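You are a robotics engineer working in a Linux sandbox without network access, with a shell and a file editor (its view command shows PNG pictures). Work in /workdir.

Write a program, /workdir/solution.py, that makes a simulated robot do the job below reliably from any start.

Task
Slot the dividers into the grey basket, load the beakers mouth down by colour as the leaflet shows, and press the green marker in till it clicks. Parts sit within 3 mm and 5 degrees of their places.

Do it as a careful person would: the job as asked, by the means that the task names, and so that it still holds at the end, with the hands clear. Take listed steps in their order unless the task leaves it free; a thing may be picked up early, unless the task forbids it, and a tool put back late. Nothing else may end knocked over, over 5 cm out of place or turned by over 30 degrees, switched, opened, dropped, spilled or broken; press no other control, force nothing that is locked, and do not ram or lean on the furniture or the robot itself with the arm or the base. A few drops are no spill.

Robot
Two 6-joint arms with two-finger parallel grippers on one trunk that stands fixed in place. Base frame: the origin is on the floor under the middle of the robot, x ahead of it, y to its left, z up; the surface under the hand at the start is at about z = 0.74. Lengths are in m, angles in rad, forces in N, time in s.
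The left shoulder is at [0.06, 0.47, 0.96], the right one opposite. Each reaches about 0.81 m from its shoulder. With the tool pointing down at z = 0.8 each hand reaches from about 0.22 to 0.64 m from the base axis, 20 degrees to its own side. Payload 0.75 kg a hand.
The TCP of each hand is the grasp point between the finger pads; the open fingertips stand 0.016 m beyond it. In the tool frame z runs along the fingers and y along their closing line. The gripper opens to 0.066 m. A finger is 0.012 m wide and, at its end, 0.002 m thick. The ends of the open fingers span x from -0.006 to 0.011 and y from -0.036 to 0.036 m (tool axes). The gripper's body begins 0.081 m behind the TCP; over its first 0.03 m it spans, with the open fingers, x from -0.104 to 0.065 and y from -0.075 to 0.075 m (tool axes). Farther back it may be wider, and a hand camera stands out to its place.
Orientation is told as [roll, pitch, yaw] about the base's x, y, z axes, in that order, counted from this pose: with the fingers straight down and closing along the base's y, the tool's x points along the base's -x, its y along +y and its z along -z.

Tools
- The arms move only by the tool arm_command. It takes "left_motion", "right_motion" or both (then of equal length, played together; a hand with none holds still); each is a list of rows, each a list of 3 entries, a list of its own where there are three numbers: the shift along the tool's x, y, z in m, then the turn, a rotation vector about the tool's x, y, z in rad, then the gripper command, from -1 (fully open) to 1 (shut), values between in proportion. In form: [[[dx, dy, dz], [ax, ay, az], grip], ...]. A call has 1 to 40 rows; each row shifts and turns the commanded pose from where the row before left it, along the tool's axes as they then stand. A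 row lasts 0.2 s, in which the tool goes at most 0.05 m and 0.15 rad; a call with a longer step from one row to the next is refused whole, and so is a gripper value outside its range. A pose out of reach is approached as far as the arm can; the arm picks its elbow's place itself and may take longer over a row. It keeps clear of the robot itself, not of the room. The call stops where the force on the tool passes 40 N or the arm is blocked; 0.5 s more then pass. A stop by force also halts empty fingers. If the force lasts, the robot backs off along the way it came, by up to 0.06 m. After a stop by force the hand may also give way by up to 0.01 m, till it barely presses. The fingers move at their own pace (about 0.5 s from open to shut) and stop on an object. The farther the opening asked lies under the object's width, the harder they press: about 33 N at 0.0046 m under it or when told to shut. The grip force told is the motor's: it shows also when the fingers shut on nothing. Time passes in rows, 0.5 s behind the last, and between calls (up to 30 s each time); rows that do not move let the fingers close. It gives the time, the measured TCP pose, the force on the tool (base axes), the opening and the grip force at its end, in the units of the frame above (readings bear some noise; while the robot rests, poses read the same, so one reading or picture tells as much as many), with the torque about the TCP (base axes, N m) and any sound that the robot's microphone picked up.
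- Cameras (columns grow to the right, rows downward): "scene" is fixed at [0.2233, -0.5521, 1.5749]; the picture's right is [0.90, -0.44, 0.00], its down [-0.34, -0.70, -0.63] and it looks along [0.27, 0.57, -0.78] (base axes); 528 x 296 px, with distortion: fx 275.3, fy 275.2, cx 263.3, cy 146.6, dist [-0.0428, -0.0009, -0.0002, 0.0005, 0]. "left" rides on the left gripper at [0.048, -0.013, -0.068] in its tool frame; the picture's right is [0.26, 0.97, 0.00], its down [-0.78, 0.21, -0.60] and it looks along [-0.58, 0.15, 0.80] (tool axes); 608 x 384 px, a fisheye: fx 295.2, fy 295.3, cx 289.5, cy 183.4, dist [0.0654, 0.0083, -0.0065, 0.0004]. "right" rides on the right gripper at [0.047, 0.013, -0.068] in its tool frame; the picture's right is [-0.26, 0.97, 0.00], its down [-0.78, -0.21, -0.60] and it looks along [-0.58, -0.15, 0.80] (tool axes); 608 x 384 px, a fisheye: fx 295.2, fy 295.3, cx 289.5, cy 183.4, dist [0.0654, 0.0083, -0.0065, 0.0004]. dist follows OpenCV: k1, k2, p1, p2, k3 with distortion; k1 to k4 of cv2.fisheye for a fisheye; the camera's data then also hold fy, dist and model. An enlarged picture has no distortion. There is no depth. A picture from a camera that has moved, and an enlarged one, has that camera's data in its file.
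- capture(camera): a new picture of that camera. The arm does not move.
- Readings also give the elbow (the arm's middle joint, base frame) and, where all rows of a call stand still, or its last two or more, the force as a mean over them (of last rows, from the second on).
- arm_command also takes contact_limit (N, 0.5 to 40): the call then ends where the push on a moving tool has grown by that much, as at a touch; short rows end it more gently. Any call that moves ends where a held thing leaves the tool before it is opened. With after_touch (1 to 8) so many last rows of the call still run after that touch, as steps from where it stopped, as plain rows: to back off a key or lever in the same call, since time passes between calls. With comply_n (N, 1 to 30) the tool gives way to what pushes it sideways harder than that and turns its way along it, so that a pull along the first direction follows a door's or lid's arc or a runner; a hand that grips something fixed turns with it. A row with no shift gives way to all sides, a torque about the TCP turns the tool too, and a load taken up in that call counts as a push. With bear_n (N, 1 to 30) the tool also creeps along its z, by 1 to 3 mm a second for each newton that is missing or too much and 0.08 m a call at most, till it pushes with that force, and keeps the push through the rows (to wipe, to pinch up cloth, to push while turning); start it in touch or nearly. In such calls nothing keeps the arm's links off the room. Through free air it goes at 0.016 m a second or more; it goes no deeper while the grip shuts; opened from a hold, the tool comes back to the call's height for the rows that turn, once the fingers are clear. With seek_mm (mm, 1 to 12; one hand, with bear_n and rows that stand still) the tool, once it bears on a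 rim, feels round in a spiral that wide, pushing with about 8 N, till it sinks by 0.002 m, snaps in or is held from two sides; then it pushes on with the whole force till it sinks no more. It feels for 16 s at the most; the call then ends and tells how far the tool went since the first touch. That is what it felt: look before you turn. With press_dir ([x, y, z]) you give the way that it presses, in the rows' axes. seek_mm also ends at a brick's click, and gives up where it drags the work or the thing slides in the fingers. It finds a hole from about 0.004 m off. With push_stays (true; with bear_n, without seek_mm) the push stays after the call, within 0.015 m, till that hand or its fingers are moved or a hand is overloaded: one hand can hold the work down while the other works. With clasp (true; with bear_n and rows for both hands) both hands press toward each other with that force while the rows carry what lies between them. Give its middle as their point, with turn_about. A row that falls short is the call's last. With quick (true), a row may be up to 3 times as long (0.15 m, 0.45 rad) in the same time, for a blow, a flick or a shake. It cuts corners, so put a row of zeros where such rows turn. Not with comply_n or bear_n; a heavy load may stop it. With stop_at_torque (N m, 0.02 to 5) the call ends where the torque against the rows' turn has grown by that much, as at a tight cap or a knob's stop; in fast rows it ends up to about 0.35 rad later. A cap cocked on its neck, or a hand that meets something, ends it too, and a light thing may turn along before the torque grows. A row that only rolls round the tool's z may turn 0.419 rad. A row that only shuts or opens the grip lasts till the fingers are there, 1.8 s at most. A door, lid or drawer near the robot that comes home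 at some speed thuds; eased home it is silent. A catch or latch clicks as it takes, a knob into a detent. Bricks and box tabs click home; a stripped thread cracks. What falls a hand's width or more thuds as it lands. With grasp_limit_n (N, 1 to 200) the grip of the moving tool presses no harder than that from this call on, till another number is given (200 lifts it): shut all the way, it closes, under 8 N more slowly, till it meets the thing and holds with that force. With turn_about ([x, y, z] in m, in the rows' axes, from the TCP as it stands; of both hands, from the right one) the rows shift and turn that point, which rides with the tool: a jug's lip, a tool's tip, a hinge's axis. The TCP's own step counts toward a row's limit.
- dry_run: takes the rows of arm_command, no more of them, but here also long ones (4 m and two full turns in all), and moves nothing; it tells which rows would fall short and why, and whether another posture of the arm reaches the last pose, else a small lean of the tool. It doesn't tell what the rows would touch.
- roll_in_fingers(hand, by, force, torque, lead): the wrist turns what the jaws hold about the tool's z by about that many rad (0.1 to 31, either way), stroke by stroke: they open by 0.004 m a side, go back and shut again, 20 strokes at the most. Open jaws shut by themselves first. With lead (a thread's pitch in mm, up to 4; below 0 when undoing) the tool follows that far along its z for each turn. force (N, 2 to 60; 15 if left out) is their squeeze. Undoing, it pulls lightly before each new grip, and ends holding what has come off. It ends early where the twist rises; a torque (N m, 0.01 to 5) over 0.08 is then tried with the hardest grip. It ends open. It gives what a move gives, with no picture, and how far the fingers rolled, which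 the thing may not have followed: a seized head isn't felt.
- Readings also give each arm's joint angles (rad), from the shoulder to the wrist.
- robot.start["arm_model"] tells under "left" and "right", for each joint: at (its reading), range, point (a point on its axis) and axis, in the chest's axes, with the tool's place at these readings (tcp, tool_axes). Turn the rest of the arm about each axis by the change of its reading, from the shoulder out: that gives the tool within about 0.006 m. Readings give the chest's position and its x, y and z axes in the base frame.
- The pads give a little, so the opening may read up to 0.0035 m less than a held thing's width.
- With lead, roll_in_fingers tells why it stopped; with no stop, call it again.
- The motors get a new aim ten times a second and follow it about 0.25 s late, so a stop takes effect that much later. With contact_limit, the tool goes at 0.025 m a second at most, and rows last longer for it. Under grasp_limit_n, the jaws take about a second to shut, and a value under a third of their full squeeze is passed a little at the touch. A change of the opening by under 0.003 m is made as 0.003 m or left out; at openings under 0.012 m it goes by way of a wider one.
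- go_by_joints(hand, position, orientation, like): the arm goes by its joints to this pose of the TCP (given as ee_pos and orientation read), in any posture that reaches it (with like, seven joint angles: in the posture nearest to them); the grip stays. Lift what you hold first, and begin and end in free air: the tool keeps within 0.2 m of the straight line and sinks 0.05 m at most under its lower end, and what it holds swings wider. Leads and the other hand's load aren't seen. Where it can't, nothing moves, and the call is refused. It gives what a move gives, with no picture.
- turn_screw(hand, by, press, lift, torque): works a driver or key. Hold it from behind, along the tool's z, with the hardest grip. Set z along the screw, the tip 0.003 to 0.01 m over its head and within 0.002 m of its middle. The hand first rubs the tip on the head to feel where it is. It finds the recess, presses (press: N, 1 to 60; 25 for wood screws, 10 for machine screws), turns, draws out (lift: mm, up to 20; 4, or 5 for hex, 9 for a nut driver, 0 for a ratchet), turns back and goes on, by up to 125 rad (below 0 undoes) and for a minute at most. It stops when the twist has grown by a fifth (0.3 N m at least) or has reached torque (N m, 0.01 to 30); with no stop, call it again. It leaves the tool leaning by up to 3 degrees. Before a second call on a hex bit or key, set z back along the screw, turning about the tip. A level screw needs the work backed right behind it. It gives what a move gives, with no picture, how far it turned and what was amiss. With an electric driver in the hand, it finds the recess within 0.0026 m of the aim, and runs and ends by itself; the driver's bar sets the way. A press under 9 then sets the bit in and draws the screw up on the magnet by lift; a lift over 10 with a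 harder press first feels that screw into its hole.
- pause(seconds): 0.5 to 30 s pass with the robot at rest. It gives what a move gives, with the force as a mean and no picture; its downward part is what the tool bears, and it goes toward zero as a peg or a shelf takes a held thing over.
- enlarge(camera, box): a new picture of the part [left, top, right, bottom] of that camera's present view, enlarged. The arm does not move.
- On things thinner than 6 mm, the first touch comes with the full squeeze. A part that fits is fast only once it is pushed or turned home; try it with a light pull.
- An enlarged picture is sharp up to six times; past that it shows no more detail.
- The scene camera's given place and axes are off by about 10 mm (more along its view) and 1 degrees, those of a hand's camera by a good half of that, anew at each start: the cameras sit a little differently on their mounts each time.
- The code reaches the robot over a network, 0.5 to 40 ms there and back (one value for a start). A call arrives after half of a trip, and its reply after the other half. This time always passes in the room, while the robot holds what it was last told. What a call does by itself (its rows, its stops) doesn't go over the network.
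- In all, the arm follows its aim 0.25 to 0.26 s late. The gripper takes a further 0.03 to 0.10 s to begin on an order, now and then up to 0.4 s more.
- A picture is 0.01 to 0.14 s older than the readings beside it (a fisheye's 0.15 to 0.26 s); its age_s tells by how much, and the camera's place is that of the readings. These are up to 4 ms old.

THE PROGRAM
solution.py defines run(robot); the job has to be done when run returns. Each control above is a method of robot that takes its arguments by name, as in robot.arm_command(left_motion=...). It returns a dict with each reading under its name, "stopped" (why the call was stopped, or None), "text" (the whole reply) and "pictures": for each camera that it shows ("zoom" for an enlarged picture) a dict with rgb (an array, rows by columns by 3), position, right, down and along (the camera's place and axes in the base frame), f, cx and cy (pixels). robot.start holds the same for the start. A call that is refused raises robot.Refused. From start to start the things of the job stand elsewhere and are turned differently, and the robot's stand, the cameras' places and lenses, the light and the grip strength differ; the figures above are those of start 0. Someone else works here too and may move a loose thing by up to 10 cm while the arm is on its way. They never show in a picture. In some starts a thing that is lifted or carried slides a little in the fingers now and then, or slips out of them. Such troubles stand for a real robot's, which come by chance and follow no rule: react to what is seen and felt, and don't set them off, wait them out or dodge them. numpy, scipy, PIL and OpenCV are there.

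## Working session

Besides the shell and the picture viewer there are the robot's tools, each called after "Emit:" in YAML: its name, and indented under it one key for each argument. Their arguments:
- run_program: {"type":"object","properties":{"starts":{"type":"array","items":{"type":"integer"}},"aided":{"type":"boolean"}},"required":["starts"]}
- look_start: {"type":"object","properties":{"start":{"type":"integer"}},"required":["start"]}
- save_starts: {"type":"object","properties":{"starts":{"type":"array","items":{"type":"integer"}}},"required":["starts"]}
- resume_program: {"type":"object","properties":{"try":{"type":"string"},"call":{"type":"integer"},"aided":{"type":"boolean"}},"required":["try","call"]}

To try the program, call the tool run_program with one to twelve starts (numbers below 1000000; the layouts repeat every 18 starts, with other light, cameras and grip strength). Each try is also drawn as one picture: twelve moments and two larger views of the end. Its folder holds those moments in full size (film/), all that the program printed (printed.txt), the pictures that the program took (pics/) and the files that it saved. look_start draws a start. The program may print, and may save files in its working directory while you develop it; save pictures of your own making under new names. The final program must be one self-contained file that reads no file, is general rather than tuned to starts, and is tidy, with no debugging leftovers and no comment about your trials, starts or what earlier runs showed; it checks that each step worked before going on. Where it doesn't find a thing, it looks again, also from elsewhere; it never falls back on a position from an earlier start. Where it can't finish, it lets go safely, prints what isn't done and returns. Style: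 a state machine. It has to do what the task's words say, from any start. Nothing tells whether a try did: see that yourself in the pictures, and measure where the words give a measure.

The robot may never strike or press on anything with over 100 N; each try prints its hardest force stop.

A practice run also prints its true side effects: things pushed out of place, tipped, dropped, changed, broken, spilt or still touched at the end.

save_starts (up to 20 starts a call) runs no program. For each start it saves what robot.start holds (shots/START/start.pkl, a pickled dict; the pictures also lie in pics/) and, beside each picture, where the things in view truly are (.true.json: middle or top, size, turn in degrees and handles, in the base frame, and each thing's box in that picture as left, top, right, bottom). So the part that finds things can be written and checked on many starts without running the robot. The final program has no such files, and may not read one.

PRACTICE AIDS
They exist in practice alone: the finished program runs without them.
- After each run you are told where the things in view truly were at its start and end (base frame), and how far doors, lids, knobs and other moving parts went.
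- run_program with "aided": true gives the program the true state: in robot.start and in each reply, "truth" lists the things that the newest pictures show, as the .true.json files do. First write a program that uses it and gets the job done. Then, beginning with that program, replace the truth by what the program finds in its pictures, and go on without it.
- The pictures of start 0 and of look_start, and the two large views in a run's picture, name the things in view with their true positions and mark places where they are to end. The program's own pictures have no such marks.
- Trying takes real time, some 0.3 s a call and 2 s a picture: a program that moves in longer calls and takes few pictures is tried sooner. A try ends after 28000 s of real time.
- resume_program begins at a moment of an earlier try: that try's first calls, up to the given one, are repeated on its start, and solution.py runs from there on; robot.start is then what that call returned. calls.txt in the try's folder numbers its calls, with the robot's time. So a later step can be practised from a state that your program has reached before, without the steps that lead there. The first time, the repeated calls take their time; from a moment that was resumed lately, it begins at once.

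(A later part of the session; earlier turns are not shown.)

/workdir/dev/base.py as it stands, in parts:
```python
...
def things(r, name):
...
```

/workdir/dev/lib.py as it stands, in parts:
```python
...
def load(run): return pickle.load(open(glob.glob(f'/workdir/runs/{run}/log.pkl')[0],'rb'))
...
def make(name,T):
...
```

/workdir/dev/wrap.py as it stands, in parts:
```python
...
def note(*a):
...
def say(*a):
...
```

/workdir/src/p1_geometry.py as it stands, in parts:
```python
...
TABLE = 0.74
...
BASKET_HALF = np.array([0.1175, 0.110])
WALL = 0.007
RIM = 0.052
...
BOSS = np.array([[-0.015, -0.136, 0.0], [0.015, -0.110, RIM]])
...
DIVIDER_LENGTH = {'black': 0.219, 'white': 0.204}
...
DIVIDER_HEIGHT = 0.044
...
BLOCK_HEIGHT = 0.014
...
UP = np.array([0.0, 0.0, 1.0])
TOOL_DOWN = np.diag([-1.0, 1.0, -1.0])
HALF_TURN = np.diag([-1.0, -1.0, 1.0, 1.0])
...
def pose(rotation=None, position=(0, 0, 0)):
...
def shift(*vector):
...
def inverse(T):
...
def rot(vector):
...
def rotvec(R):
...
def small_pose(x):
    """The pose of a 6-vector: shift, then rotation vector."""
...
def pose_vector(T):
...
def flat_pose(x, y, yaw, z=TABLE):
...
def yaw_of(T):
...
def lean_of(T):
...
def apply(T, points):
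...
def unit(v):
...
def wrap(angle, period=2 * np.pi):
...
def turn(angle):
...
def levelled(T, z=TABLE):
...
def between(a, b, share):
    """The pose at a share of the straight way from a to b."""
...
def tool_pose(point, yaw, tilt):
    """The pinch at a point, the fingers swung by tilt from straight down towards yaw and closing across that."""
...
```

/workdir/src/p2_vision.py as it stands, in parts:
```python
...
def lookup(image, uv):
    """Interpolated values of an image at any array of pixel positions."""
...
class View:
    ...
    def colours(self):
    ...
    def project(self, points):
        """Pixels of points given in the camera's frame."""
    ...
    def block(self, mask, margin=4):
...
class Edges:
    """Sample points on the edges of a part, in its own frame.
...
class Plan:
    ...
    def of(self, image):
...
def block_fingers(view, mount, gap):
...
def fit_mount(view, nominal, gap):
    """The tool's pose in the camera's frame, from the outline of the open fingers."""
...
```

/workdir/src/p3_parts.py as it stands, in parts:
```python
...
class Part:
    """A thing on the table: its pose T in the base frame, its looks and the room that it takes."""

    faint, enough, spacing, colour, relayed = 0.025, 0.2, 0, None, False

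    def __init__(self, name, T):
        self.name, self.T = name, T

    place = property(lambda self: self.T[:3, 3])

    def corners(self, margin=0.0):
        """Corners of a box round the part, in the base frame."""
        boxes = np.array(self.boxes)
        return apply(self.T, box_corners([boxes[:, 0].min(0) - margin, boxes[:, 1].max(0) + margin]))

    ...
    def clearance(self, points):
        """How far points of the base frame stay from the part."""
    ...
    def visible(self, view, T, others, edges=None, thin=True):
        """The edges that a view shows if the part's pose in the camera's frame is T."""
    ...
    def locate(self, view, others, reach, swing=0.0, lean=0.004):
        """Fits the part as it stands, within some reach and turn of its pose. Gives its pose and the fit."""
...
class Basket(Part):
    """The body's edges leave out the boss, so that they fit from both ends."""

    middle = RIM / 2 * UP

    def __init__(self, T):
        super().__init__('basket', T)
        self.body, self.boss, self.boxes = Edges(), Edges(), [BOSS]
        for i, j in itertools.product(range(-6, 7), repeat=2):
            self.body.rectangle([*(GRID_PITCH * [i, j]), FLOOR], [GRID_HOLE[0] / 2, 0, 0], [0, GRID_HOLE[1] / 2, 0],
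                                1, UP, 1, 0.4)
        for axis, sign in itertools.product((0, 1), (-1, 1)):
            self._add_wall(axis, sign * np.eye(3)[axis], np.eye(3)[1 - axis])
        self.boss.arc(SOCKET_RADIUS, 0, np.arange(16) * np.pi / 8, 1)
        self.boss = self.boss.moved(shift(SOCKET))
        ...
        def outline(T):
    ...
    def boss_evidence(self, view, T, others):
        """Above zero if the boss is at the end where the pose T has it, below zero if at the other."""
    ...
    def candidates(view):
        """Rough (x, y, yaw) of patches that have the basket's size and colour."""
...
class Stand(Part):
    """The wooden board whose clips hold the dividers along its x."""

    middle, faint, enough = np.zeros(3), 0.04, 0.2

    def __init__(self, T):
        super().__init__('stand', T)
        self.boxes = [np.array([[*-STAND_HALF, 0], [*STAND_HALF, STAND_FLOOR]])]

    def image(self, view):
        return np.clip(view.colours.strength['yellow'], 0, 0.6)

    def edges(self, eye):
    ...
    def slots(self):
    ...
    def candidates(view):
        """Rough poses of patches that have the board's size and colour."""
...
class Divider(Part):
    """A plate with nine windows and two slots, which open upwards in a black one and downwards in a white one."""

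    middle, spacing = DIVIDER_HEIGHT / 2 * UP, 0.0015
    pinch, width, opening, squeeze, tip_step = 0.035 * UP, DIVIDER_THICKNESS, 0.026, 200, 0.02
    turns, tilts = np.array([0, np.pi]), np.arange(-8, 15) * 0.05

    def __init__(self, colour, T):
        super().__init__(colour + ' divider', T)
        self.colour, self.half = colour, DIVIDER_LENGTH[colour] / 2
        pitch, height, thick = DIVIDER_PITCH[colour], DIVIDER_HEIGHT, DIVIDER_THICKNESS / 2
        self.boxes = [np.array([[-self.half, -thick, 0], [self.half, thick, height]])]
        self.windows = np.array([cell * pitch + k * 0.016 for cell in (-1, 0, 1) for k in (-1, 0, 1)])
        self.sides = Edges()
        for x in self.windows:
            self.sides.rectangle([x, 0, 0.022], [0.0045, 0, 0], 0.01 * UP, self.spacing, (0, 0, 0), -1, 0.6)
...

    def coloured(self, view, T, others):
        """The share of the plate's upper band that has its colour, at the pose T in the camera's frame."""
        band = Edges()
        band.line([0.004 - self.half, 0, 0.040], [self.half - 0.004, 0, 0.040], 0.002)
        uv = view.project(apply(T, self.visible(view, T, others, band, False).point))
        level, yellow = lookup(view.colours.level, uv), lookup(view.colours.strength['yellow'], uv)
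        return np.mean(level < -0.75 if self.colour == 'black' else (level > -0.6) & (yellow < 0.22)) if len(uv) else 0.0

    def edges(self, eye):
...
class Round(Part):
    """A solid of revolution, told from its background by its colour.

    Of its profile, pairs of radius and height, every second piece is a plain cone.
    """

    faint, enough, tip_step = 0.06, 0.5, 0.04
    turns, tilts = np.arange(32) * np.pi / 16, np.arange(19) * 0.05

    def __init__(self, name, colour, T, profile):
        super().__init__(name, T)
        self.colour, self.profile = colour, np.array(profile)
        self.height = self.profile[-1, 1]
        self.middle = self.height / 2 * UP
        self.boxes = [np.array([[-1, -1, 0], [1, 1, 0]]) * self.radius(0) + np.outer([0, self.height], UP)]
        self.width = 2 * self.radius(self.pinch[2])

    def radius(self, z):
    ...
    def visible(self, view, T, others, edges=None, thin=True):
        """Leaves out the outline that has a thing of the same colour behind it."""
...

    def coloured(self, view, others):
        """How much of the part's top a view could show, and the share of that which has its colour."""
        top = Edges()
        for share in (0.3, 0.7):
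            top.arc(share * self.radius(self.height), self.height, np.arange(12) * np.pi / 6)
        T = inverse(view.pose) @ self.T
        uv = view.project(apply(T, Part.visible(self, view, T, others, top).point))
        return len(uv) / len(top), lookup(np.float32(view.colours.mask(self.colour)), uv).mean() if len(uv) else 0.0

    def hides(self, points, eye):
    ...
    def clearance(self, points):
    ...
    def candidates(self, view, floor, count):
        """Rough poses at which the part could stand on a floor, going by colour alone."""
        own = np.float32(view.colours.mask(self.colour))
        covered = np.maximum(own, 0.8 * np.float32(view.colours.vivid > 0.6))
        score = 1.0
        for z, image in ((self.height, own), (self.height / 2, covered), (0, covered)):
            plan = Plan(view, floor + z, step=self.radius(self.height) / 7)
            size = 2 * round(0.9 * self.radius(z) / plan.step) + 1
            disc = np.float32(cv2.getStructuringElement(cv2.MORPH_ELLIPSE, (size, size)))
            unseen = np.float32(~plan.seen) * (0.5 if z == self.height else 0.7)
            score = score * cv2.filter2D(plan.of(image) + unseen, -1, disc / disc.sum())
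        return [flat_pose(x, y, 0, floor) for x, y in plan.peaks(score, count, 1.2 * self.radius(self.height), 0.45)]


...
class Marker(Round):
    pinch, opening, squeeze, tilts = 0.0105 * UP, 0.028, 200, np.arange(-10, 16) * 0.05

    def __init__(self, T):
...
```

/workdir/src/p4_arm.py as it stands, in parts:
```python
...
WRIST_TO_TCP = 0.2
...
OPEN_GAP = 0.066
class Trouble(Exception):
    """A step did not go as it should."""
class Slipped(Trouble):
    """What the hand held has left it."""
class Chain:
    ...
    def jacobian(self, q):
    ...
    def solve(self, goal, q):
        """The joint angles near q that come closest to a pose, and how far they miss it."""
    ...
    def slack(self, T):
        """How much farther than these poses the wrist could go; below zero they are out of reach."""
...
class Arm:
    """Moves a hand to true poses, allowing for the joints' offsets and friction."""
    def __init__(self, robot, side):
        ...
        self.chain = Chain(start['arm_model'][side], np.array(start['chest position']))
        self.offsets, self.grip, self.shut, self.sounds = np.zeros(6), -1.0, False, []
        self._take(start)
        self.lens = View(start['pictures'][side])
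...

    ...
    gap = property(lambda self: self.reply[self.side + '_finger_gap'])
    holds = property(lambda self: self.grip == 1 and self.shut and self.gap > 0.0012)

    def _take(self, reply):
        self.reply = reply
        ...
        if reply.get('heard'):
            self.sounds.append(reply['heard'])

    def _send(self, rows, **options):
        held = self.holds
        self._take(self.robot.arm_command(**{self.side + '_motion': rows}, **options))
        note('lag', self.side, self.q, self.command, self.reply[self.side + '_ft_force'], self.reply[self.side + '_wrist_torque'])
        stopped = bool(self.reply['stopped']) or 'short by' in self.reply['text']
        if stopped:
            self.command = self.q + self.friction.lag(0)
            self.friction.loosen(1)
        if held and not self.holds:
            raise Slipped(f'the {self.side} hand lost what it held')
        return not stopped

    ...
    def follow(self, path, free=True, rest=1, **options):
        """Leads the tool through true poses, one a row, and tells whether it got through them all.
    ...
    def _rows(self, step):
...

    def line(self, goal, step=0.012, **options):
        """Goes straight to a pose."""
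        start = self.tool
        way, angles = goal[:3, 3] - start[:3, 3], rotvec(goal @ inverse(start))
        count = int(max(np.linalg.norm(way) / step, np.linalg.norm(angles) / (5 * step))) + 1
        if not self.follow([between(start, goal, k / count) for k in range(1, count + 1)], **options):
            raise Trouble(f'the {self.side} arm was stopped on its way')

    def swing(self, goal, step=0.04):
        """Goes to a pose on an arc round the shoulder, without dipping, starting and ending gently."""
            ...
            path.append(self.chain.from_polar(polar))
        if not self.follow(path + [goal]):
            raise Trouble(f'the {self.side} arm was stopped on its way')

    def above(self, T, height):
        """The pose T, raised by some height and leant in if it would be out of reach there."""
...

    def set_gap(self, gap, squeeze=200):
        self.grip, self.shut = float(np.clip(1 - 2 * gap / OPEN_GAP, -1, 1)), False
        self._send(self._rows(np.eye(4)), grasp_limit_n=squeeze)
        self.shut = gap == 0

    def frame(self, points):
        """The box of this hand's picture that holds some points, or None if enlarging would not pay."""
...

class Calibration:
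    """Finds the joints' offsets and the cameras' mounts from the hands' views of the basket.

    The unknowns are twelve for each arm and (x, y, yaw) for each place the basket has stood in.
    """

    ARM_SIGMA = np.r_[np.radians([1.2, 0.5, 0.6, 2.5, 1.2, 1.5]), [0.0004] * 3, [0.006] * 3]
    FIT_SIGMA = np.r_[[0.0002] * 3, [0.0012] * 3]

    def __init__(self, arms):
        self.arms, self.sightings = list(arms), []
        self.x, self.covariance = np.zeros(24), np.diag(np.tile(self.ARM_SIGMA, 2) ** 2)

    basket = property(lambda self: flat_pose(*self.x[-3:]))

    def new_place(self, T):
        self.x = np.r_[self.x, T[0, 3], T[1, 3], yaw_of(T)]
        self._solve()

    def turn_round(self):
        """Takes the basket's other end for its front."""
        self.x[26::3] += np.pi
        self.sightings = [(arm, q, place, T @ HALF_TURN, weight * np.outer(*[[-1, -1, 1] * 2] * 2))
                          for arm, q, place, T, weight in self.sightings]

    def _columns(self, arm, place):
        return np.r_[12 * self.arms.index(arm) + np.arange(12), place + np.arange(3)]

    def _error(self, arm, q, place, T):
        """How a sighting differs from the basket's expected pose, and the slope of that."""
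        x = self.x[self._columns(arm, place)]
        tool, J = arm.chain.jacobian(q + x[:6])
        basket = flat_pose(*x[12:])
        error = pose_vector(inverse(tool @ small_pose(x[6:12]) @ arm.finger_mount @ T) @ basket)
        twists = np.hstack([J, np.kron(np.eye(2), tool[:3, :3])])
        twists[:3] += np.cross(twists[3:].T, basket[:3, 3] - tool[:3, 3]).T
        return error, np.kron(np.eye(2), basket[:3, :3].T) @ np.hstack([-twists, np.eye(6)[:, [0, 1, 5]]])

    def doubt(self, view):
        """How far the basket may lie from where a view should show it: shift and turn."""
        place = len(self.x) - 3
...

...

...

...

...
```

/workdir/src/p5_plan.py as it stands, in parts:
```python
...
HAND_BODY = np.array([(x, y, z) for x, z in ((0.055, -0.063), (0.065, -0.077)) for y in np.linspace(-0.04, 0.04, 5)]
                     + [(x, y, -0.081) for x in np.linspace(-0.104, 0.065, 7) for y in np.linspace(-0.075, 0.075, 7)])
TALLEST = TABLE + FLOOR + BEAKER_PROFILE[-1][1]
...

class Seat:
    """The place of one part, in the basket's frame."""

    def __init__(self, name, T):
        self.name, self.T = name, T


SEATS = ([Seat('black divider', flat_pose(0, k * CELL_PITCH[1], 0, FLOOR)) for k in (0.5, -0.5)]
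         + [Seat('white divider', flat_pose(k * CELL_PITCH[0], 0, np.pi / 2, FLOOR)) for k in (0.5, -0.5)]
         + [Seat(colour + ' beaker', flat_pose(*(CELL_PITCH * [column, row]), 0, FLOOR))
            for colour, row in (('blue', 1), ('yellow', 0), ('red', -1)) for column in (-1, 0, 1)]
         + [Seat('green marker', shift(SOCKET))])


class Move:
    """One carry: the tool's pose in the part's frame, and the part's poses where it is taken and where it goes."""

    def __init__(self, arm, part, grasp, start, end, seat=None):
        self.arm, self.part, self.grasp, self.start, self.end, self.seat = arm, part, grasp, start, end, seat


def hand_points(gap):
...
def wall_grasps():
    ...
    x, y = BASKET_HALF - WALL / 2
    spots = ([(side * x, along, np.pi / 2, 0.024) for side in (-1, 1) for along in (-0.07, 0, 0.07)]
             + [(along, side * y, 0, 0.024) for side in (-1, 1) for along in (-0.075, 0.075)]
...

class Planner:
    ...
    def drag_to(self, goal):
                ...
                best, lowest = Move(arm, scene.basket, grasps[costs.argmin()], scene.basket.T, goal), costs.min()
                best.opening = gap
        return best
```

View /tmp/a.png

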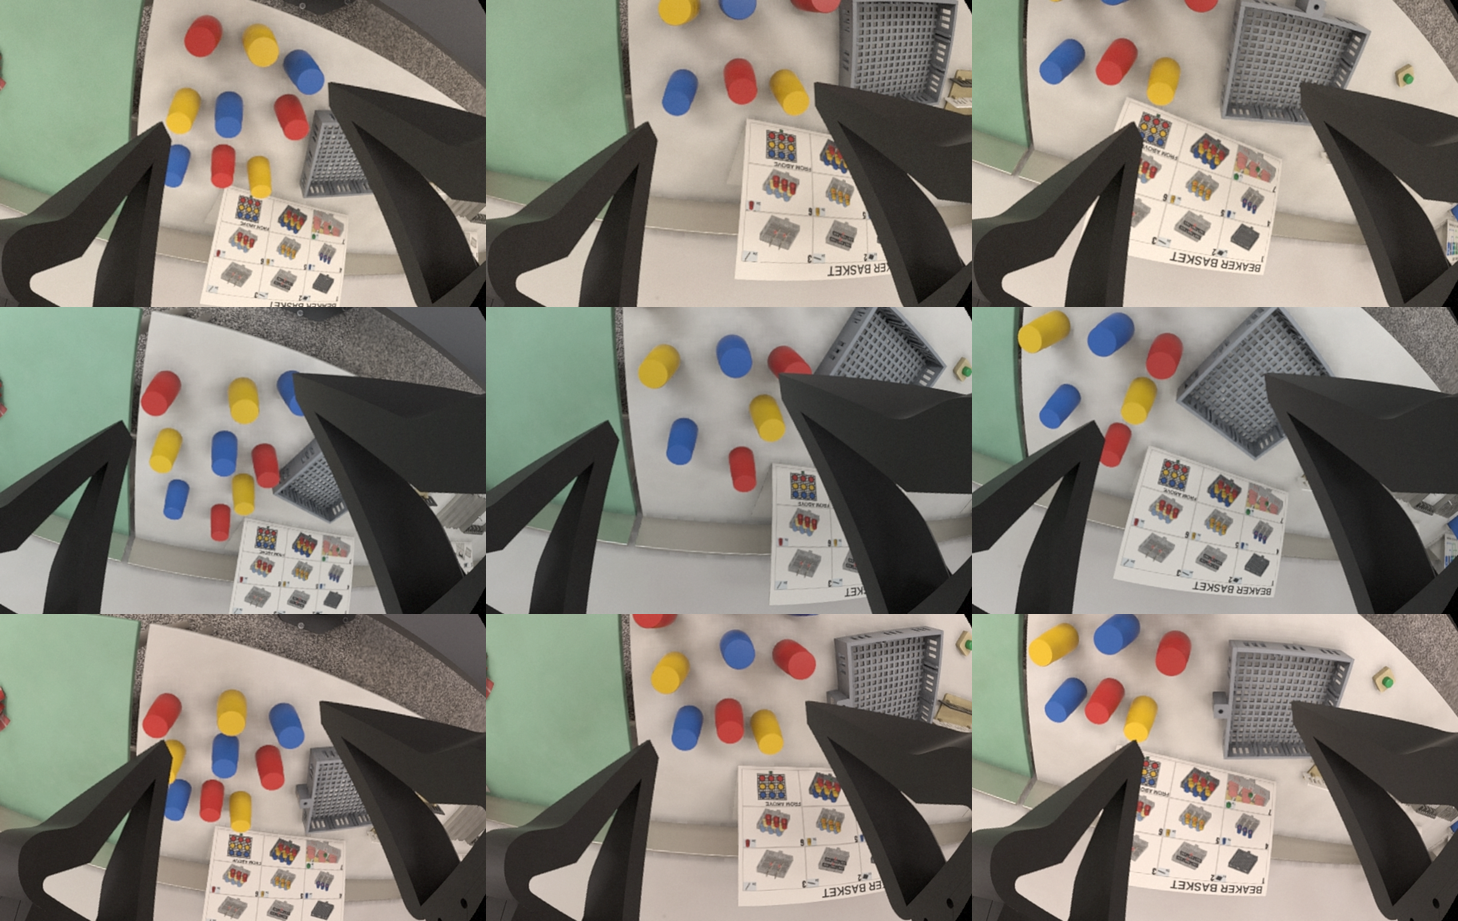

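```bash
cd /workdir && python3 - <<'E'
import re
def sub(f, a, b, n=1):
    s=open(f).read(); assert s.count(a)>=1, (f,a); open(f,'w').write(s.replace(a,b,n))
# ---- plan
f='src/p5_plan.py'
sub(f,'''                     + [(x, y, -0.081) for x in np.linspace(-0.104, 0.065, 7) for y in np.linspace(-0.075, 0.075, 7)])''',
'''                     + [(x, y, -0.081) for x in (-0.033, 0, 0.033) for y in np.linspace(-0.075, 0.075, 7)]
                     + [(x, y, -0.097) for x in (-0.104, -0.07) for y in (-0.028, 0, 0.028)])''')
sub('src/p3_parts.py','np.arange(-10, 16) * 0.05','np.arange(-13, 16) * 0.05')
sub(f,'''class Seat:
    """The place of one part, in the basket's frame."""

    def __init__(self, name, T):
        self.name, self.T = name, T
''','''class Seat:
    """The place of one part, in the basket's frame."""

    def __init__(self, name, T):
        self.name, self.T = name, T

    def error(self, part, basket):
        """How far the part's middle is from its place here, and by what angle it is turned from that."""
        T = inverse(basket.T @ self.T) @ part.T
        spin = 0 if isinstance(part, Round) else wrap(yaw_of(T), np.pi)
        return np.linalg.norm(apply(T, part.middle) - part.middle), np.hypot(lean_of(T), spin)

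    def holds(self, part, basket):
        return part.name == self.name and all(np.less(self.error(part, basket), part.tolerance))
''')
sub(f,'''    """One carry: the tool's pose in the part's frame, and the part's poses where it is taken and where it goes."""

    def __init__(self, arm, part, grasp, start, end, seat=None):
        self.arm, self.part, self.grasp, self.start, self.end, self.seat = arm, part, grasp, start, end, seat
''','''    """One carry: the tool's pose in the part's frame, and the part's poses where it is taken and where it goes."""

    def __init__(self, arm, part, grasp, start, end, seat=None):
        self.arm, self.part, self.grasp, self.start, self.end, self.seat = arm, part, grasp, start, end, seat
        self.opening, self.width = part.opening, part.width
''')
sub(f,'''                best.opening = gap''','''                best.opening, best.width = gap, gap - 0.0175''')
sub(f,'''0.024) for side in (-1, 1) for along in (-0.07, 0, 0.07)]''','''0.024) for side in (-1, 1) for along in (-0.07, 0, 0.07)]''')
f='src/p3_parts.py'
sub(f,'''    middle = RIM / 2 * UP

    def __init__(self, T):
        super().__init__('basket', T)''','''    middle, width, opening, squeeze = RIM / 2 * UP, WALL, 0.024, 200

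    def __init__(self, T):
        super().__init__('basket', T)''')
sub(f,"""    middle, spacing = DIVIDER_HEIGHT / 2 * UP, 0.0015""","""    middle, spacing, tolerance = DIVIDER_HEIGHT / 2 * UP, 0.0015, (0.0022, 0.035)""")
sub(f,"""    faint, enough, tip_step = 0.06, 0.5, 0.04""","""    faint, enough, tip_step, tolerance = 0.06, 0.5, 0.04, (0.002, 0.06)""")
sub(f,'''            score = score * cv2.filter2D(plan.of(image) + unseen, -1, disc / disc.sum())
''','''            score = score * cv2.filter2D(plan.of(image) + unseen, -1, disc / disc.sum())
        score *= cv2.blur(plan.of(own), (4 * size,) * 2) < 0.55 * cv2.blur(np.float32(plan.seen), (4 * size,) * 2)
''')
# ---- arm
f='src/p4_arm.py'
sub(f,"""        self.offsets, self.grip, self.shut, self.sounds = np.zeros(6), -1.0, False, []
""","""        self.offsets, self.grip, self.sounds = np.zeros(6), -1.0, []
        self.load = self.hold = None
""")
sub(f,"""    holds = property(lambda self: self.grip == 1 and self.shut and self.gap > 0.0012)
""","""    holds = property(lambda self: self.load is not None and self.gap > max(0.0012, self.load.width - 0.008))
""")
sub(f,"""            self.sounds.append(reply['heard'])

    def _send(self, rows, **options):
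        held = self.holds
        self._take(""","""            self.sounds.append(reply['heard'])
        if self.load:
            self.load.T = self.tool @ self.hold

    def _check_load(self):
        if self.load and not self.holds:
            raise Slipped(f'the {self.load.name} has left the {self.side} hand')

    def _send(self, rows, **options):
        self._take(""")
sub(f,"""        if held and not self.holds:
            raise Slipped(f'the {self.side} hand lost what it held')
        return not stopped""","""        self._check_load()
        return not stopped""")
sub(f,"""        held = self.holds
        self._take(self.robot.pause(seconds=0.5))
        if held and not self.holds:
            raise Slipped(f'the {self.side} hand lost what it held')
        box""","""        self.wait()
        self._check_load()
        box""")
sub(f,"""    def set_gap(self, gap, squeeze=200):
        self.grip, self.shut = float(np.clip(1 - 2 * gap / OPEN_GAP, -1, 1)), False
        self._send(self._rows(np.eye(4)), grasp_limit_n=squeeze)
        self.shut = gap == 0
""","""    def wait(self, seconds=0.5):
        self._take(self.robot.pause(seconds=seconds))

    def set_gap(self, gap, squeeze=200):
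        self.grip, self.load = float(np.clip(1 - 2 * gap / OPEN_GAP, -1, 1)), None
        self._send(self._rows(np.eye(4)), grasp_limit_n=squeeze)

    def bear(self, part, T):
        \"\"\"Notes that the fingers hold a part, which is at the pose T now.\"\"\"
        self.load, self.hold, part.T = part, inverse(self.tool) @ T, T
""")
sub(f,"""    def line(self, goal, step=0.012, **options):
        \"\"\"Goes straight to a pose.\"\"\"
        start = self.tool
        way, angles = goal[:3, 3] - start[:3, 3], rotvec(goal @ inverse(start))
        count = int(max(np.linalg.norm(way) / step, np.linalg.norm(angles) / (5 * step))) + 1
        if not self.follow([between(start, goal, k / count) for k in range(1, count + 1)], **options):
            raise Trouble(f'the {self.side} arm was stopped on its way')
""","""    def _go(self, path, **options):
        if not self.follow(path, **options):
            raise Trouble(f'the {self.side} arm was stopped on its way')

    def line(self, goal, step=0.012, **options):
        \"\"\"Goes straight to a pose.\"\"\"
        start = self.tool
        way, angles = goal[:3, 3] - start[:3, 3], rotvec(goal @ inverse(start))
        count = int(max(np.linalg.norm(way) / step, np.linalg.norm(angles) / (5 * step))) + 1
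        self._go([between(start, goal, k / count) for k in range(1, count + 1)], **options)

    def hoist(self, T, height, step=0.012, **options):
        \"\"\"Goes straight up or down to some height above the pose T, leaning only where the reach demands it.\"\"\"
        now = self.tool[2, 3] - T[2, 3]
        self._go([self.above(T, h) for h in np.linspace(now, height, int(abs(height - now) / step) + 2)[1:]], **options)
""")
sub(f,"""        if not self.follow(path + [goal]):
            raise Trouble(f'the {self.side} arm was stopped on its way')
""","""        self._go(path + [goal])
""")
s=open(f).read(); i=s.index('class Calibration:')
s=s[:i]+'''class Calibration:
    """Finds the joints' offsets and the cameras' mounts from the hands' views of the basket.

    The unknowns are twelve for each arm and the basket's (x, y, yaw).
    """

    ARM_SIGMA = np.r_[np.radians([1.2, 0.5, 0.6, 2.5, 1.2, 1.5]), [0.0004] * 3, [0.006] * 3]
    FIT_SIGMA = np.r_[[0.0002] * 3, [0.0012] * 3]

    def __init__(self, arms, basket):
        self.arms, self.sightings = list(arms), []
        self.x = np.r_[np.zeros(24), basket[0, 3], basket[1, 3], yaw_of(basket)]
        self._solve()

    basket = property(lambda self: flat_pose(*self.x[24:]))

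    def _columns(self, arm):
        return np.r_[12 * self.arms.index(arm) + np.arange(12), 24, 25, 26]

    def _error(self, arm, q, T):
        """How a sighting differs from the basket's expected pose, and the slope of that."""
        x, basket = self.x[self._columns(arm)], self.basket
        tool, J = arm.chain.jacobian(q + x[:6])
        error = pose_vector(inverse(tool @ small_pose(x[6:12]) @ arm.finger_mount @ T) @ basket)
        twists = np.hstack([J, np.kron(np.eye(2), tool[:3, :3])])
        twists[:3] += np.cross(twists[3:].T, basket[:3, 3] - tool[:3, 3]).T
        return error, np.kron(np.eye(2), basket[:3, :3].T) @ np.hstack([-twists, np.eye(6)[:, [0, 1, 5]]])

    def _expected_spread(self, view):
        J, columns = self._error(view.arm, view.q, inverse(view.pose) @ self.basket)[1], self._columns(view.arm)
        return J @ self.covariance[np.ix_(columns, columns)] @ J.T

    def _fit_spread(self, fit):
        return 9 * np.linalg.inv(fit.information + np.eye(6)) + np.diag(self.FIT_SIGMA ** 2)

    def doubt(self, view):
        """How far the basket may lie from where a view should show it: shift and turn."""
        sigma = np.sqrt(np.diag(self._expected_spread(view)))
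        return np.clip(2.5 * sigma[:3].max(), 0.003, 0.03), max(2 * sigma[3:].max(), 0.01)

    def surprise(self, view, fit):
        """How many standard deviations a fit lies from the basket's expected pose."""
        error = self._error(view.arm, view.q, fit.T)[0]
        return np.sqrt(error @ np.linalg.solve(self._fit_spread(fit) + self._expected_spread(view), error))

    def add(self, view, fit):
        self.sightings.append((view.arm, view.q, fit.T, np.linalg.inv(self._fit_spread(fit))))
        self._solve()

    def _solve(self):
        prior = np.r_[self.ARM_SIGMA, self.ARM_SIGMA, 0.05, 0.05, 0.3] ** -2
        for _ in range(3):
            H, pull = np.diag(prior), np.r_[-prior[:24] * self.x[:24], 0, 0, 0]
            for arm, q, T, weight in self.sightings:
                (error, J), columns = self._error(arm, q, T), self._columns(arm)
                weight = weight / (1 + error @ weight @ error / 60)
                H[np.ix_(columns, columns)] += J.T @ weight @ J
                pull[columns] -= J.T @ weight @ error
            self.covariance = np.linalg.inv(H)
            self.x = self.x + self.covariance @ pull
        for arm, x in zip(self.arms, self.x[:24].reshape(2, 12)):
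            arm.offsets, arm.mount = x[:6], small_pose(x[6:]) @ arm.finger_mount


'''
open(f,'w').write(s)
E
cat > src/p6_scene.py <<'E'


# ----------------------------------------------------------------------------------------------
# Looking at the table
# ----------------------------------------------------------------------------------------------

SAFE_HEIGHT = 0.96
BEAKER_COLOURS = ('blue', 'yellow', 'red')

# Ways to look at a point: the camera's distance, the hand's yaw against the point's bearing, and its tilt.
VANTAGES = np.array(list(itertools.product(np.arange(0.16, 0.5, 0.02), np.arange(-12, 13) * 0.15, np.arange(-3, 11) * 0.1)))
CALIBRATION_VANTAGES = ((0.36, 0, 0), (0.30, 0.7, 0.2), (0.27, 1.5, 0), (0.32, 0, 0.45), (0.28, -1.4, 0.1), (0.26, -0.7, 0),
                        (0.32, 0.3, 0.2), (0.32, -1.0, 0.3), (0.34, 1.1, 0.3))
SCAN_SPOTS = np.array([(x, y, TABLE + 0.04) for y in (-0.29, -0.08, 0.14, 0.34, 0.54) for x in (0.37, 0.57)])


class Scene:
    """The two arms, and what their cameras have found on the table."""

    def __init__(self, robot):
        self.arms = self.left, self.right = Arm(robot, 'left'), Arm(robot, 'right')
        self.basket, self.basket_home, self.stand, self.things = Basket(np.eye(4)), None, None, []

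    @property
    def parts(self):
        return [self.basket] + self.things + [self.stand] * (self.stand is not None)

    def named(self, name):
        return [part for part in self.things if part.name == name]

    def other(self, arm):
        return self.right if arm is self.left else self.left

    def nearer_arm(self, point):
        return self.left if point[1] > 0 else self.right

    def is_held(self, part):
        return any(arm.load is part for arm in self.arms)

    def over_basket(self, point):
        x, y, _ = apply(inverse(self.basket.T), point)
        return abs(x) < BASKET_HALF[0] and BOSS[0, 1] * (abs(x) < BOSS[1, 0]) - BASKET_HALF[1] * (abs(x) >= BOSS[1, 0]) < y < BASKET_HALF[1]

    def in_basket(self, part):
        return part in self.things and not self.is_held(part) and self.over_basket(part.place)

    def on_stand(self, part):
        return (self.stand is not None and isinstance(part, Divider) and not self.is_held(part)
                and self.stand.clearance(part.place) < 0.005)

    def shift_base(self, base, T):
        """Gives the basket or the stand a new pose; what it bears goes along."""
        for part in list(filter(self.in_basket if base is self.basket else self.on_stand, self.things)):
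            part.T = T @ inverse(base.T) @ part.T
        base.T = T

    # -- Moving about ---------------------------------------------------------------------------

    def rise(self, arm):
        if arm.tool[2, 3] < SAFE_HEIGHT - 0.012:
            arm.hoist(arm.tool, SAFE_HEIGHT - arm.tool[2, 3], 0.016)

    def travel(self, arm, T, height=0.0):
        """Goes to some height above the pose T, by way of the safe height unless it is nearly there."""
        goal = arm.above(T, height)
        miss = arm.miss(goal)
        if np.hypot(*miss[:2]) < 0.025 and np.linalg.norm(miss[3:]) < 0.3:
            return arm.line(goal)
        self.rise(arm)
        arm.swing(arm.above(T, max(height, SAFE_HEIGHT - T[2, 3])))
        if goal[2, 3] < SAFE_HEIGHT - 0.003:
            arm.hoist(T, height, 0.016)

    def park(self, arm):
        goal = tool_pose(arm.chain.shoulder + [0.3, 0, 0.04], 0, 0)
        if np.linalg.norm(arm.miss(goal)[:3]) > 0.04:
            self.travel(arm, goal)

    def vantages(self, arm, target):
        """The tool's poses for all ways to look at a point, and which of them are in reach and clear of everything."""
        distance, yaw, tilt = VANTAGES.T
        x, y, _ = target - arm.chain.shoulder
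        R = rot(np.outer(yaw + np.arctan2(y, x), UP)) @ rot(np.outer(tilt, [0, -1, 0])) @ TOOL_DOWN
        sight = unit(arm.mount[:3, 2] - 0.3 * arm.mount[:3, 1])
        poses = np.tile(np.eye(4), (len(R), 1, 1))
        poses[:, :3, :3], poses[:, :3, 3] = R, target - distance[:, None] * (R @ sight) - R @ arm.mount[:3, 3]
        hand = poses[:, None, :3, 3] - np.array([0, 0.1, 0.2])[:, None] * R[:, None, :, 2]
        apart = np.linalg.norm(hand[:, :, None] - self.other(arm).spine(), axis=-1).min((1, 2))
        return poses, (arm.chain.slack(poses) > 0.008) & (poses[:, 2, 3] > 0.90) & (poses[:, 0, 3] < 0.6) & (apart > 0.2)

    def take_vantage(self, arm, poses, costs):
        if not np.isfinite(costs.min()):
            raise Trouble(f'the {arm.side} arm has no place to look from')
        self.travel(arm, poses[costs.argmin()])

    def aim(self, arm, target, distance, yaw=0.0, tilt=0.0):
        """Points the camera at a target, as nearly in the given way as can be."""
        poses, possible = self.vantages(arm, target)
        costs = (((VANTAGES - [distance, yaw, tilt]) / [0.05, 0.4, 0.2]) ** 2).sum(1)
        self.take_vantage(arm, poses, np.where(possible, costs, np.inf))

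    def aim_across(self, arm, plate, slant):
        """Points the camera at the face of an upright plate, from some angle above the level."""
        poses, possible = self.vantages(arm, plate[:3, 3])
        eyes = unit(apply(inverse(plate), (poses @ arm.mount)[:, :3, 3]))
        distance, yaw, _ = VANTAGES.T
        costs = ((eyes[:, 0] / 0.3) ** 2 + ((np.arcsin(eyes[:, 2]) - slant) / 0.15) ** 2 + ((distance - 0.28) / 0.1) ** 2
                 + 0.3 * yaw ** 2)
        self.take_vantage(arm, poses, np.where(possible, costs, np.inf))

    def look(self, arm, points=None):
        """A picture from a hand's camera with both hands masked."""
        view, other = arm.look(points), self.other(arm)
        into = inverse(view.pose) @ other.tool
        block_fingers(view, inverse(into), other.gap)
        view.block(view.outline(apply(into, np.vstack([HAND_BODY, HAND_BODY[::3] - 0.12 * UP]))))
        return view

    # -- Calibration ----------------------------------------------------------------------------

    def find_mount(self, arm):
        """Fits the camera's mount to the open fingers, against several backgrounds if need be."""
        fits = []
        arm.set_gap(OPEN_GAP)
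        for yaw, height in ((0, 0.07), (0.9, 0.03), (-0.9, 0.03), (1.8, 0.09), (-1.8, 0.09)):
            self.travel(arm, tool_pose(arm.chain.shoulder + [0.34, 0, height], yaw, 0.2))
            view = arm.look()
            view.blocked[:] = 0
            fits.append(fit_mount(view, arm.told_mount, arm.gap))
            if sum(fit.match > 0.88 for fit in fits) >= 2:
                break
        best, second = sorted(fits, key=lambda fit: -fit.match)[:2]
        say('mount', arm.side, np.array([f.match for f in fits]))
        if best.match < 0.6:
            raise Trouble(f'the {arm.side} camera does not show its fingers')
        arm.mount = arm.finger_mount = inverse(between(best.T, second.T, 0.5 * (second.match > 0.8)))

    def search_basket(self, arm, near):
        """Looks for the basket round a point; gives the view that shows it and the fit."""
        for x, y, yaw in ((0, 0, 0), (0, 0.1, 0.5), (0, -0.1, -0.5), (0.08, 0, -0.9), (-0.1, 0, 0.9)):
            self.aim(arm, near + [x, y, 0], 0.38, yaw)
            view = self.look(arm)
            fits = [self.fit_basket_at(view, flat_pose(*spot[:2], spot[2] + quarter))
                    for spot in Basket.candidates(view) for quarter in (0, np.pi / 2)]
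            say('search basket', ['%.2f %d' % (fit.match, fit.count) for fit in fits])
            fits = [fit for fit in fits if Basket.good(fit)]
            if fits:
                return view, max(fits, key=lambda fit: fit.match)
        raise Trouble('the basket is not to be seen')

    def fit_basket_at(self, view, T):
        """Fits the basket, with what it holds, near a rough pose or that pose turned round."""
        before = self.basket.T
        self.shift_base(self.basket, T if (inverse(before) @ T)[0, 0] > 0 else T @ HALF_TURN)
        fit = self.basket.fit(view, inverse(view.pose) @ self.basket.T, list(filter(self.in_basket, self.things)), 0.024, 0.05)
        self.shift_base(self.basket, before)
        return fit

    def calibrate_arm(self, arm, calibration, count):
        """Views the basket from several postures; gives the evidence that its boss is where it is thought to be."""
        evidence, missed = [], 0
        for vantage in CALIBRATION_VANTAGES:
            self.aim(arm, calibration.basket[:3, 3], *vantage)
            view = self.look(arm)
            fit = self.basket.fit(view, inverse(view.pose) @ calibration.basket, [], *calibration.doubt(view))
            say('calibrate', arm.side, '%.2f %d surprise %.1f' % (fit.match, fit.count, calibration.surprise(view, fit)))
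            if Basket.good(fit) and calibration.surprise(view, fit) < 8:
                calibration.add(view, fit)
                evidence.append(self.basket.boss_evidence(view, fit.T, []))
            else:
                missed += 1
            if len(evidence) == count:
                self.park(arm)
                return sum(evidence)
            if missed == 3:
                break
        raise Trouble(f'the {arm.side} arm could not be calibrated on the basket')

    def calibrate(self):
        """Calibrates both arms on the basket, which must stay where it is meanwhile."""
        for arm in self.arms:
            self.park(arm)
        for arm in self.arms:
            if arm.finger_mount is arm.told_mount:
                self.find_mount(arm)
        view, fit = self.search_basket(self.left, np.array([0.46, 0.08, TABLE]))
        calibration = Calibration(self.arms, view.pose @ fit.T)
        calibration.add(view, fit)
        evidence = sum(self.calibrate_arm(arm, calibration, count) for arm, count in ((self.left, 6), (self.right, 6), (self.left, 1)))
        if abs(evidence) < 1:
            raise Trouble('the basket\'s boss is not to be seen')
        self.basket.T = self.basket_home = calibration.basket if evidence > 0 else calibration.basket @ HALF_TURN
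        self.basket.body += self.basket.boss

    # -- Keeping track --------------------------------------------------------------------------

    def sight_basket(self, view, doubts=(0.003, 0.02), move=True):
        """Fits the basket near its pose, and then takes the basket's word for the view's pose."""
        for doubt in doubts:
            fit = self.basket.fit(view, inverse(view.pose) @ self.basket.T, self.parts, doubt, 0.004)
            say('  basket', view.arm.side, '%.2f %d' % (fit.match, fit.count), pose_vector(inverse(self.basket.T) @ view.pose @ fit.T) * 1e3)
            if Basket.good(fit):
                if move:
                    self.shift_base(self.basket, levelled(view.pose @ fit.T))
                view.pose = self.basket.T @ inverse(fit.T)
                return True
        return False

    def find_basket(self, arm):
        """Finds the basket again with a free hand, wherever it has got to."""
        self.park(self.other(arm))
        self.aim(arm, self.basket.place, 0.32)
        view = self.look(arm)
        if not self.sight_basket(view):
            view, fit = self.search_basket(arm, self.basket.place)
            T = levelled(view.pose @ fit.T)
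            self.basket_home = T @ inverse(self.basket.T) @ self.basket_home
            self.shift_base(self.basket, T)
            self.sight_basket(view)
        return view

    def sight_stand(self, view):
        T, fit = self.stand.locate(view, self.parts, 0.006, 0.02)
        say('  stand %.2f %d' % (fit.match, fit.count), pose_vector(inverse(self.stand.T) @ T) * 1e3)
        if Stand.good(fit):
            self.shift_base(self.stand, levelled(T))
        return Stand.good(fit)

    def sight(self, view, part, reach=0.006):
        """Fits a part that stands near its pose, and tells whether it is there."""
        before = part.T
        part.T, fit = part.locate(view, self.parts, reach, *part.play)
        there = part.good(fit) and part.coloured(view, self.parts)[1] > 0.6
        say('  sight', part.name, '%.2f %d' % (fit.match, fit.count), np.array(part.coloured(view, self.parts)), pose_vector(inverse(before) @ part.T) * 1e3, there)
        note('part', part.name, before, part.T)
        if not there:
            part.T = before
        return there

    def review(self, view):
        """Forgets the beakers and the marker where a view shows that they are gone, and takes in those that are new."""
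        for part in list(self.things):
            if isinstance(part, Round) and not self.is_held(part):
                seen, share = part.coloured(view, self.parts)
                if seen > 0.6 and share < 0.6 and not self.sight(view, part, 0.012):
                    say('gone', part.name, part.place * 1e3)
                    self.things.remove(part)
        kinds = [(functools.partial(Beaker, colour), TABLE, 3) for colour in BEAKER_COLOURS] + [(Marker, TABLE + BLOCK_HEIGHT, 1)]
        found = [make(T) for make, floor, count in kinds for T in make(np.eye(4)).candidates(view, floor, count + 1)]
        for part in sorted(found, key=lambda part: np.linalg.norm(part.place - view.pose[:3, 3])):
            known = self.named(part.name)
            if self.over_basket(part.place) or any(other.clearance(part.place + part.middle) < 0.01 for other in known):
                continue
            if self.sight(view, part, 0.012):
                say('found', part.name, part.place * 1e3)
                self.things = [other for other in self.things if self.is_held(other) or self.in_basket(other)
                               or other.clearance(part.place + part.middle) > 0.008] + [part]

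    def find_stand(self, view):
        """Looks for the stand anywhere in a view."""
        stands = [Stand(T @ turn(quarter)) for T in Stand.candidates(view) for quarter in (0, np.pi / 2)]
        fits = [stand.locate(view, [], 0.016, 0.08) for stand in stands]
        say('search stand', ['%.2f %d' % (fit.match, fit.count) for _, fit in fits])
        T, fit = max(fits, key=lambda found: found[1].count, default=(None, None))
        if fit and Stand.good(fit):
            self.stand = Stand(levelled(T))

    def read_stand(self, arm):
        """Looks which divider stands in which of the stand's clips."""
        self.things = [part for part in self.things if not self.on_stand(part)]
        self.aim_across(arm, self.stand.T @ shift(0.02 * UP), 1.0)
        view = self.look(arm, self.stand.corners(0.04))
        if not self.sight_stand(view):
            self.stand = None
            return
        for T in sorted(self.stand.slots(), key=lambda T: np.linalg.norm(T[:3, 3] - view.pose[:3, 3])):
            dividers = [Divider(colour, T) for colour in DIVIDER_LENGTH]
            divider = max(dividers, key=lambda divider: divider.coloured(view, self.parts)[1])
            if self.sight(view, divider):
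                self.things.append(divider)

    def lacking(self):
        """The names of the parts of which too few are known."""
        names = [seat.name for seat in SEATS]
        return [name for name in dict.fromkeys(names) if len(self.named(name)) < names.count(name)]

    def scan(self, near, yaw):
        """Looks over the table, beginning near a point, until all parts are found."""
        spots = list(SCAN_SPOTS)
        while spots and self.lacking():
            near = spots.pop(np.argmin([np.linalg.norm(spot - near) for spot in spots]))
            arm = self.nearer_arm(near)
            self.park(self.other(arm))
            arm.set_gap(OPEN_GAP) if arm.gap < 0.06 else None
            self.aim(arm, near, 0.36, yaw)
            view = self.look(arm)
            self.review(view)
            if self.stand is None and any('divider' in name for name in self.lacking()):
                self.find_stand(view)
                if self.stand:
                    self.read_stand(arm)
E
python3 - <<'E'
def sub(f, a, b, n=1):
    s=open(f).read(); assert s.count(a)>=1, (f,a); open(f,'w').write(s.replace(a,b,n))
f='/workdir/src/p3_parts.py'
sub(f,"""    faint, enough, spacing, colour, relayed = 0.025, 0.2, 0, None, False

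""","""    faint, enough, spacing, colour, relayed = 0.025, 0.2, 0, None, False
    least_match, least_count = 0.6, 60

""")
sub(f,"""    def corners(self, margin=0.0):""","""    @classmethod
    def good(cls, fit):
        return fit.match > cls.least_match and fit.count >= cls.least_count

    def corners(self, margin=0.0):""")
sub(f,"""    middle, width, opening, squeeze = RIM / 2 * UP, WALL, 0.024, 200
""","""    middle, width, opening, squeeze = RIM / 2 * UP, WALL, 0.024, 200
    least_match, least_count = 0.66, 100
""")
sub(f,"""    middle, faint, enough = np.zeros(3), 0.04, 0.2
""","""    middle, faint, enough, least_match, least_count = np.zeros(3), 0.04, 0.2, 0.5, 45
""")
sub(f,"""    turns, tilts = np.array([0, np.pi]), np.arange(-8, 15) * 0.05
""","""    turns, tilts = np.array([0, np.pi]), np.arange(-8, 15) * 0.05
    least_match, play = 0.42, (0.012, 0.04)
""")
sub(f,'''    def coloured(self, view, T, others):
        """The share of the plate's upper band that has its colour, at the pose T in the camera's frame."""
        band = Edges()
        band.line([0.004 - self.half, 0, 0.040], [self.half - 0.004, 0, 0.040], 0.002)
        uv = view.project(apply(T, self.visible(view, T, others, band, False).point))
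        level, yellow = lookup(view.colours.level, uv), lookup(view.colours.strength['yellow'], uv)
        return np.mean(level < -0.75 if self.colour == 'black' else (level > -0.6) & (yellow < 0.22)) if len(uv) else 0.0
''','''    def coloured(self, view, others):
        """How much of the plate's upper band a view could show, and the share of that which has its colour."""
        band, T = Edges(), inverse(view.pose) @ self.T
        band.line([0.004 - self.half, 0, 0.040], [self.half - 0.004, 0, 0.040], 0.002)
        uv = view.project(apply(T, self.visible(view, T, others, band, False).point))
        level, yellow = lookup(view.colours.level, uv), lookup(view.colours.strength['yellow'], uv)
        right = level < -0.75 if self.colour == 'black' else (level > -0.6) & (yellow < 0.22)
        return len(uv) / len(band), right.mean() if len(uv) else 0.0
''')
sub(f,"""    turns, tilts = np.arange(32) * np.pi / 16, np.arange(19) * 0.05
""","""    turns, tilts = np.arange(32) * np.pi / 16, np.arange(19) * 0.05
    least_match, least_count, play = 0.65, 30, (0.0, 0.004)
""")
f='/workdir/src/p4_arm.py'
sub(f,"""    def _take(self, reply):""","""    def spine(self):
        \"\"\"Points along the hand and the forearm.\"\"\"
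        tcp, wrist = apply(self.tool, [[0, 0, 0], [0, 0, -WRIST_TO_TCP]])
        return np.vstack([np.linspace(tcp, wrist, 4), np.linspace(wrist, self.reply[self.side + '_elbow'], 4)])

    def _take(self, reply):""")
E
cd /workdir && python3 dev/t_plan.py 3 15 9 0; ls runs/012_start0/film
```

```text
3 [3.2>0.5 r 42mm 18d] L11 L0 L6 L0 [3.1>0.7 r 70mm 36d] R0 R11 R26 R6 R17 ~R0 L20 R17 R29 ~R0 L20 L-14 7s
15 [3.1>0.4 l 42mm -6d] L9 L0 L11(lean7) L0 [3.1>0.8 l 70mm -6d] ~R11 L0 ~R0 L0 ~R0 L0 ~R0 L0 ~R0 L6 R26 ~R0 L17 R29 R14 L-20 11s
9 [3.3>0.8 l 42mm 24d] L17 L0 L20(lean10) L0 [1.1>0.7 r 42mm 12d] R23 R11 R3 ~R0 L23 R26 R17 ~R0 L14 ~R46 L0 ~R0 L0 L0 9s
0 [1.1>0.5 l 22mm 0d] L3 L0 L9 L0 [0.8] L29 ~R0 L9 ~R0 L0 R20 ~R0 L3 ~R11 L0 R6 R17 R29 L0 8s
00_0s.png
01_12s.png
02_34s.png
03_49s.png
04_65s.png
05_77s.png
06_96s.png
07_110s.png
08_134s.png
09_149s.png
10_178s.png
11_197s.png
```

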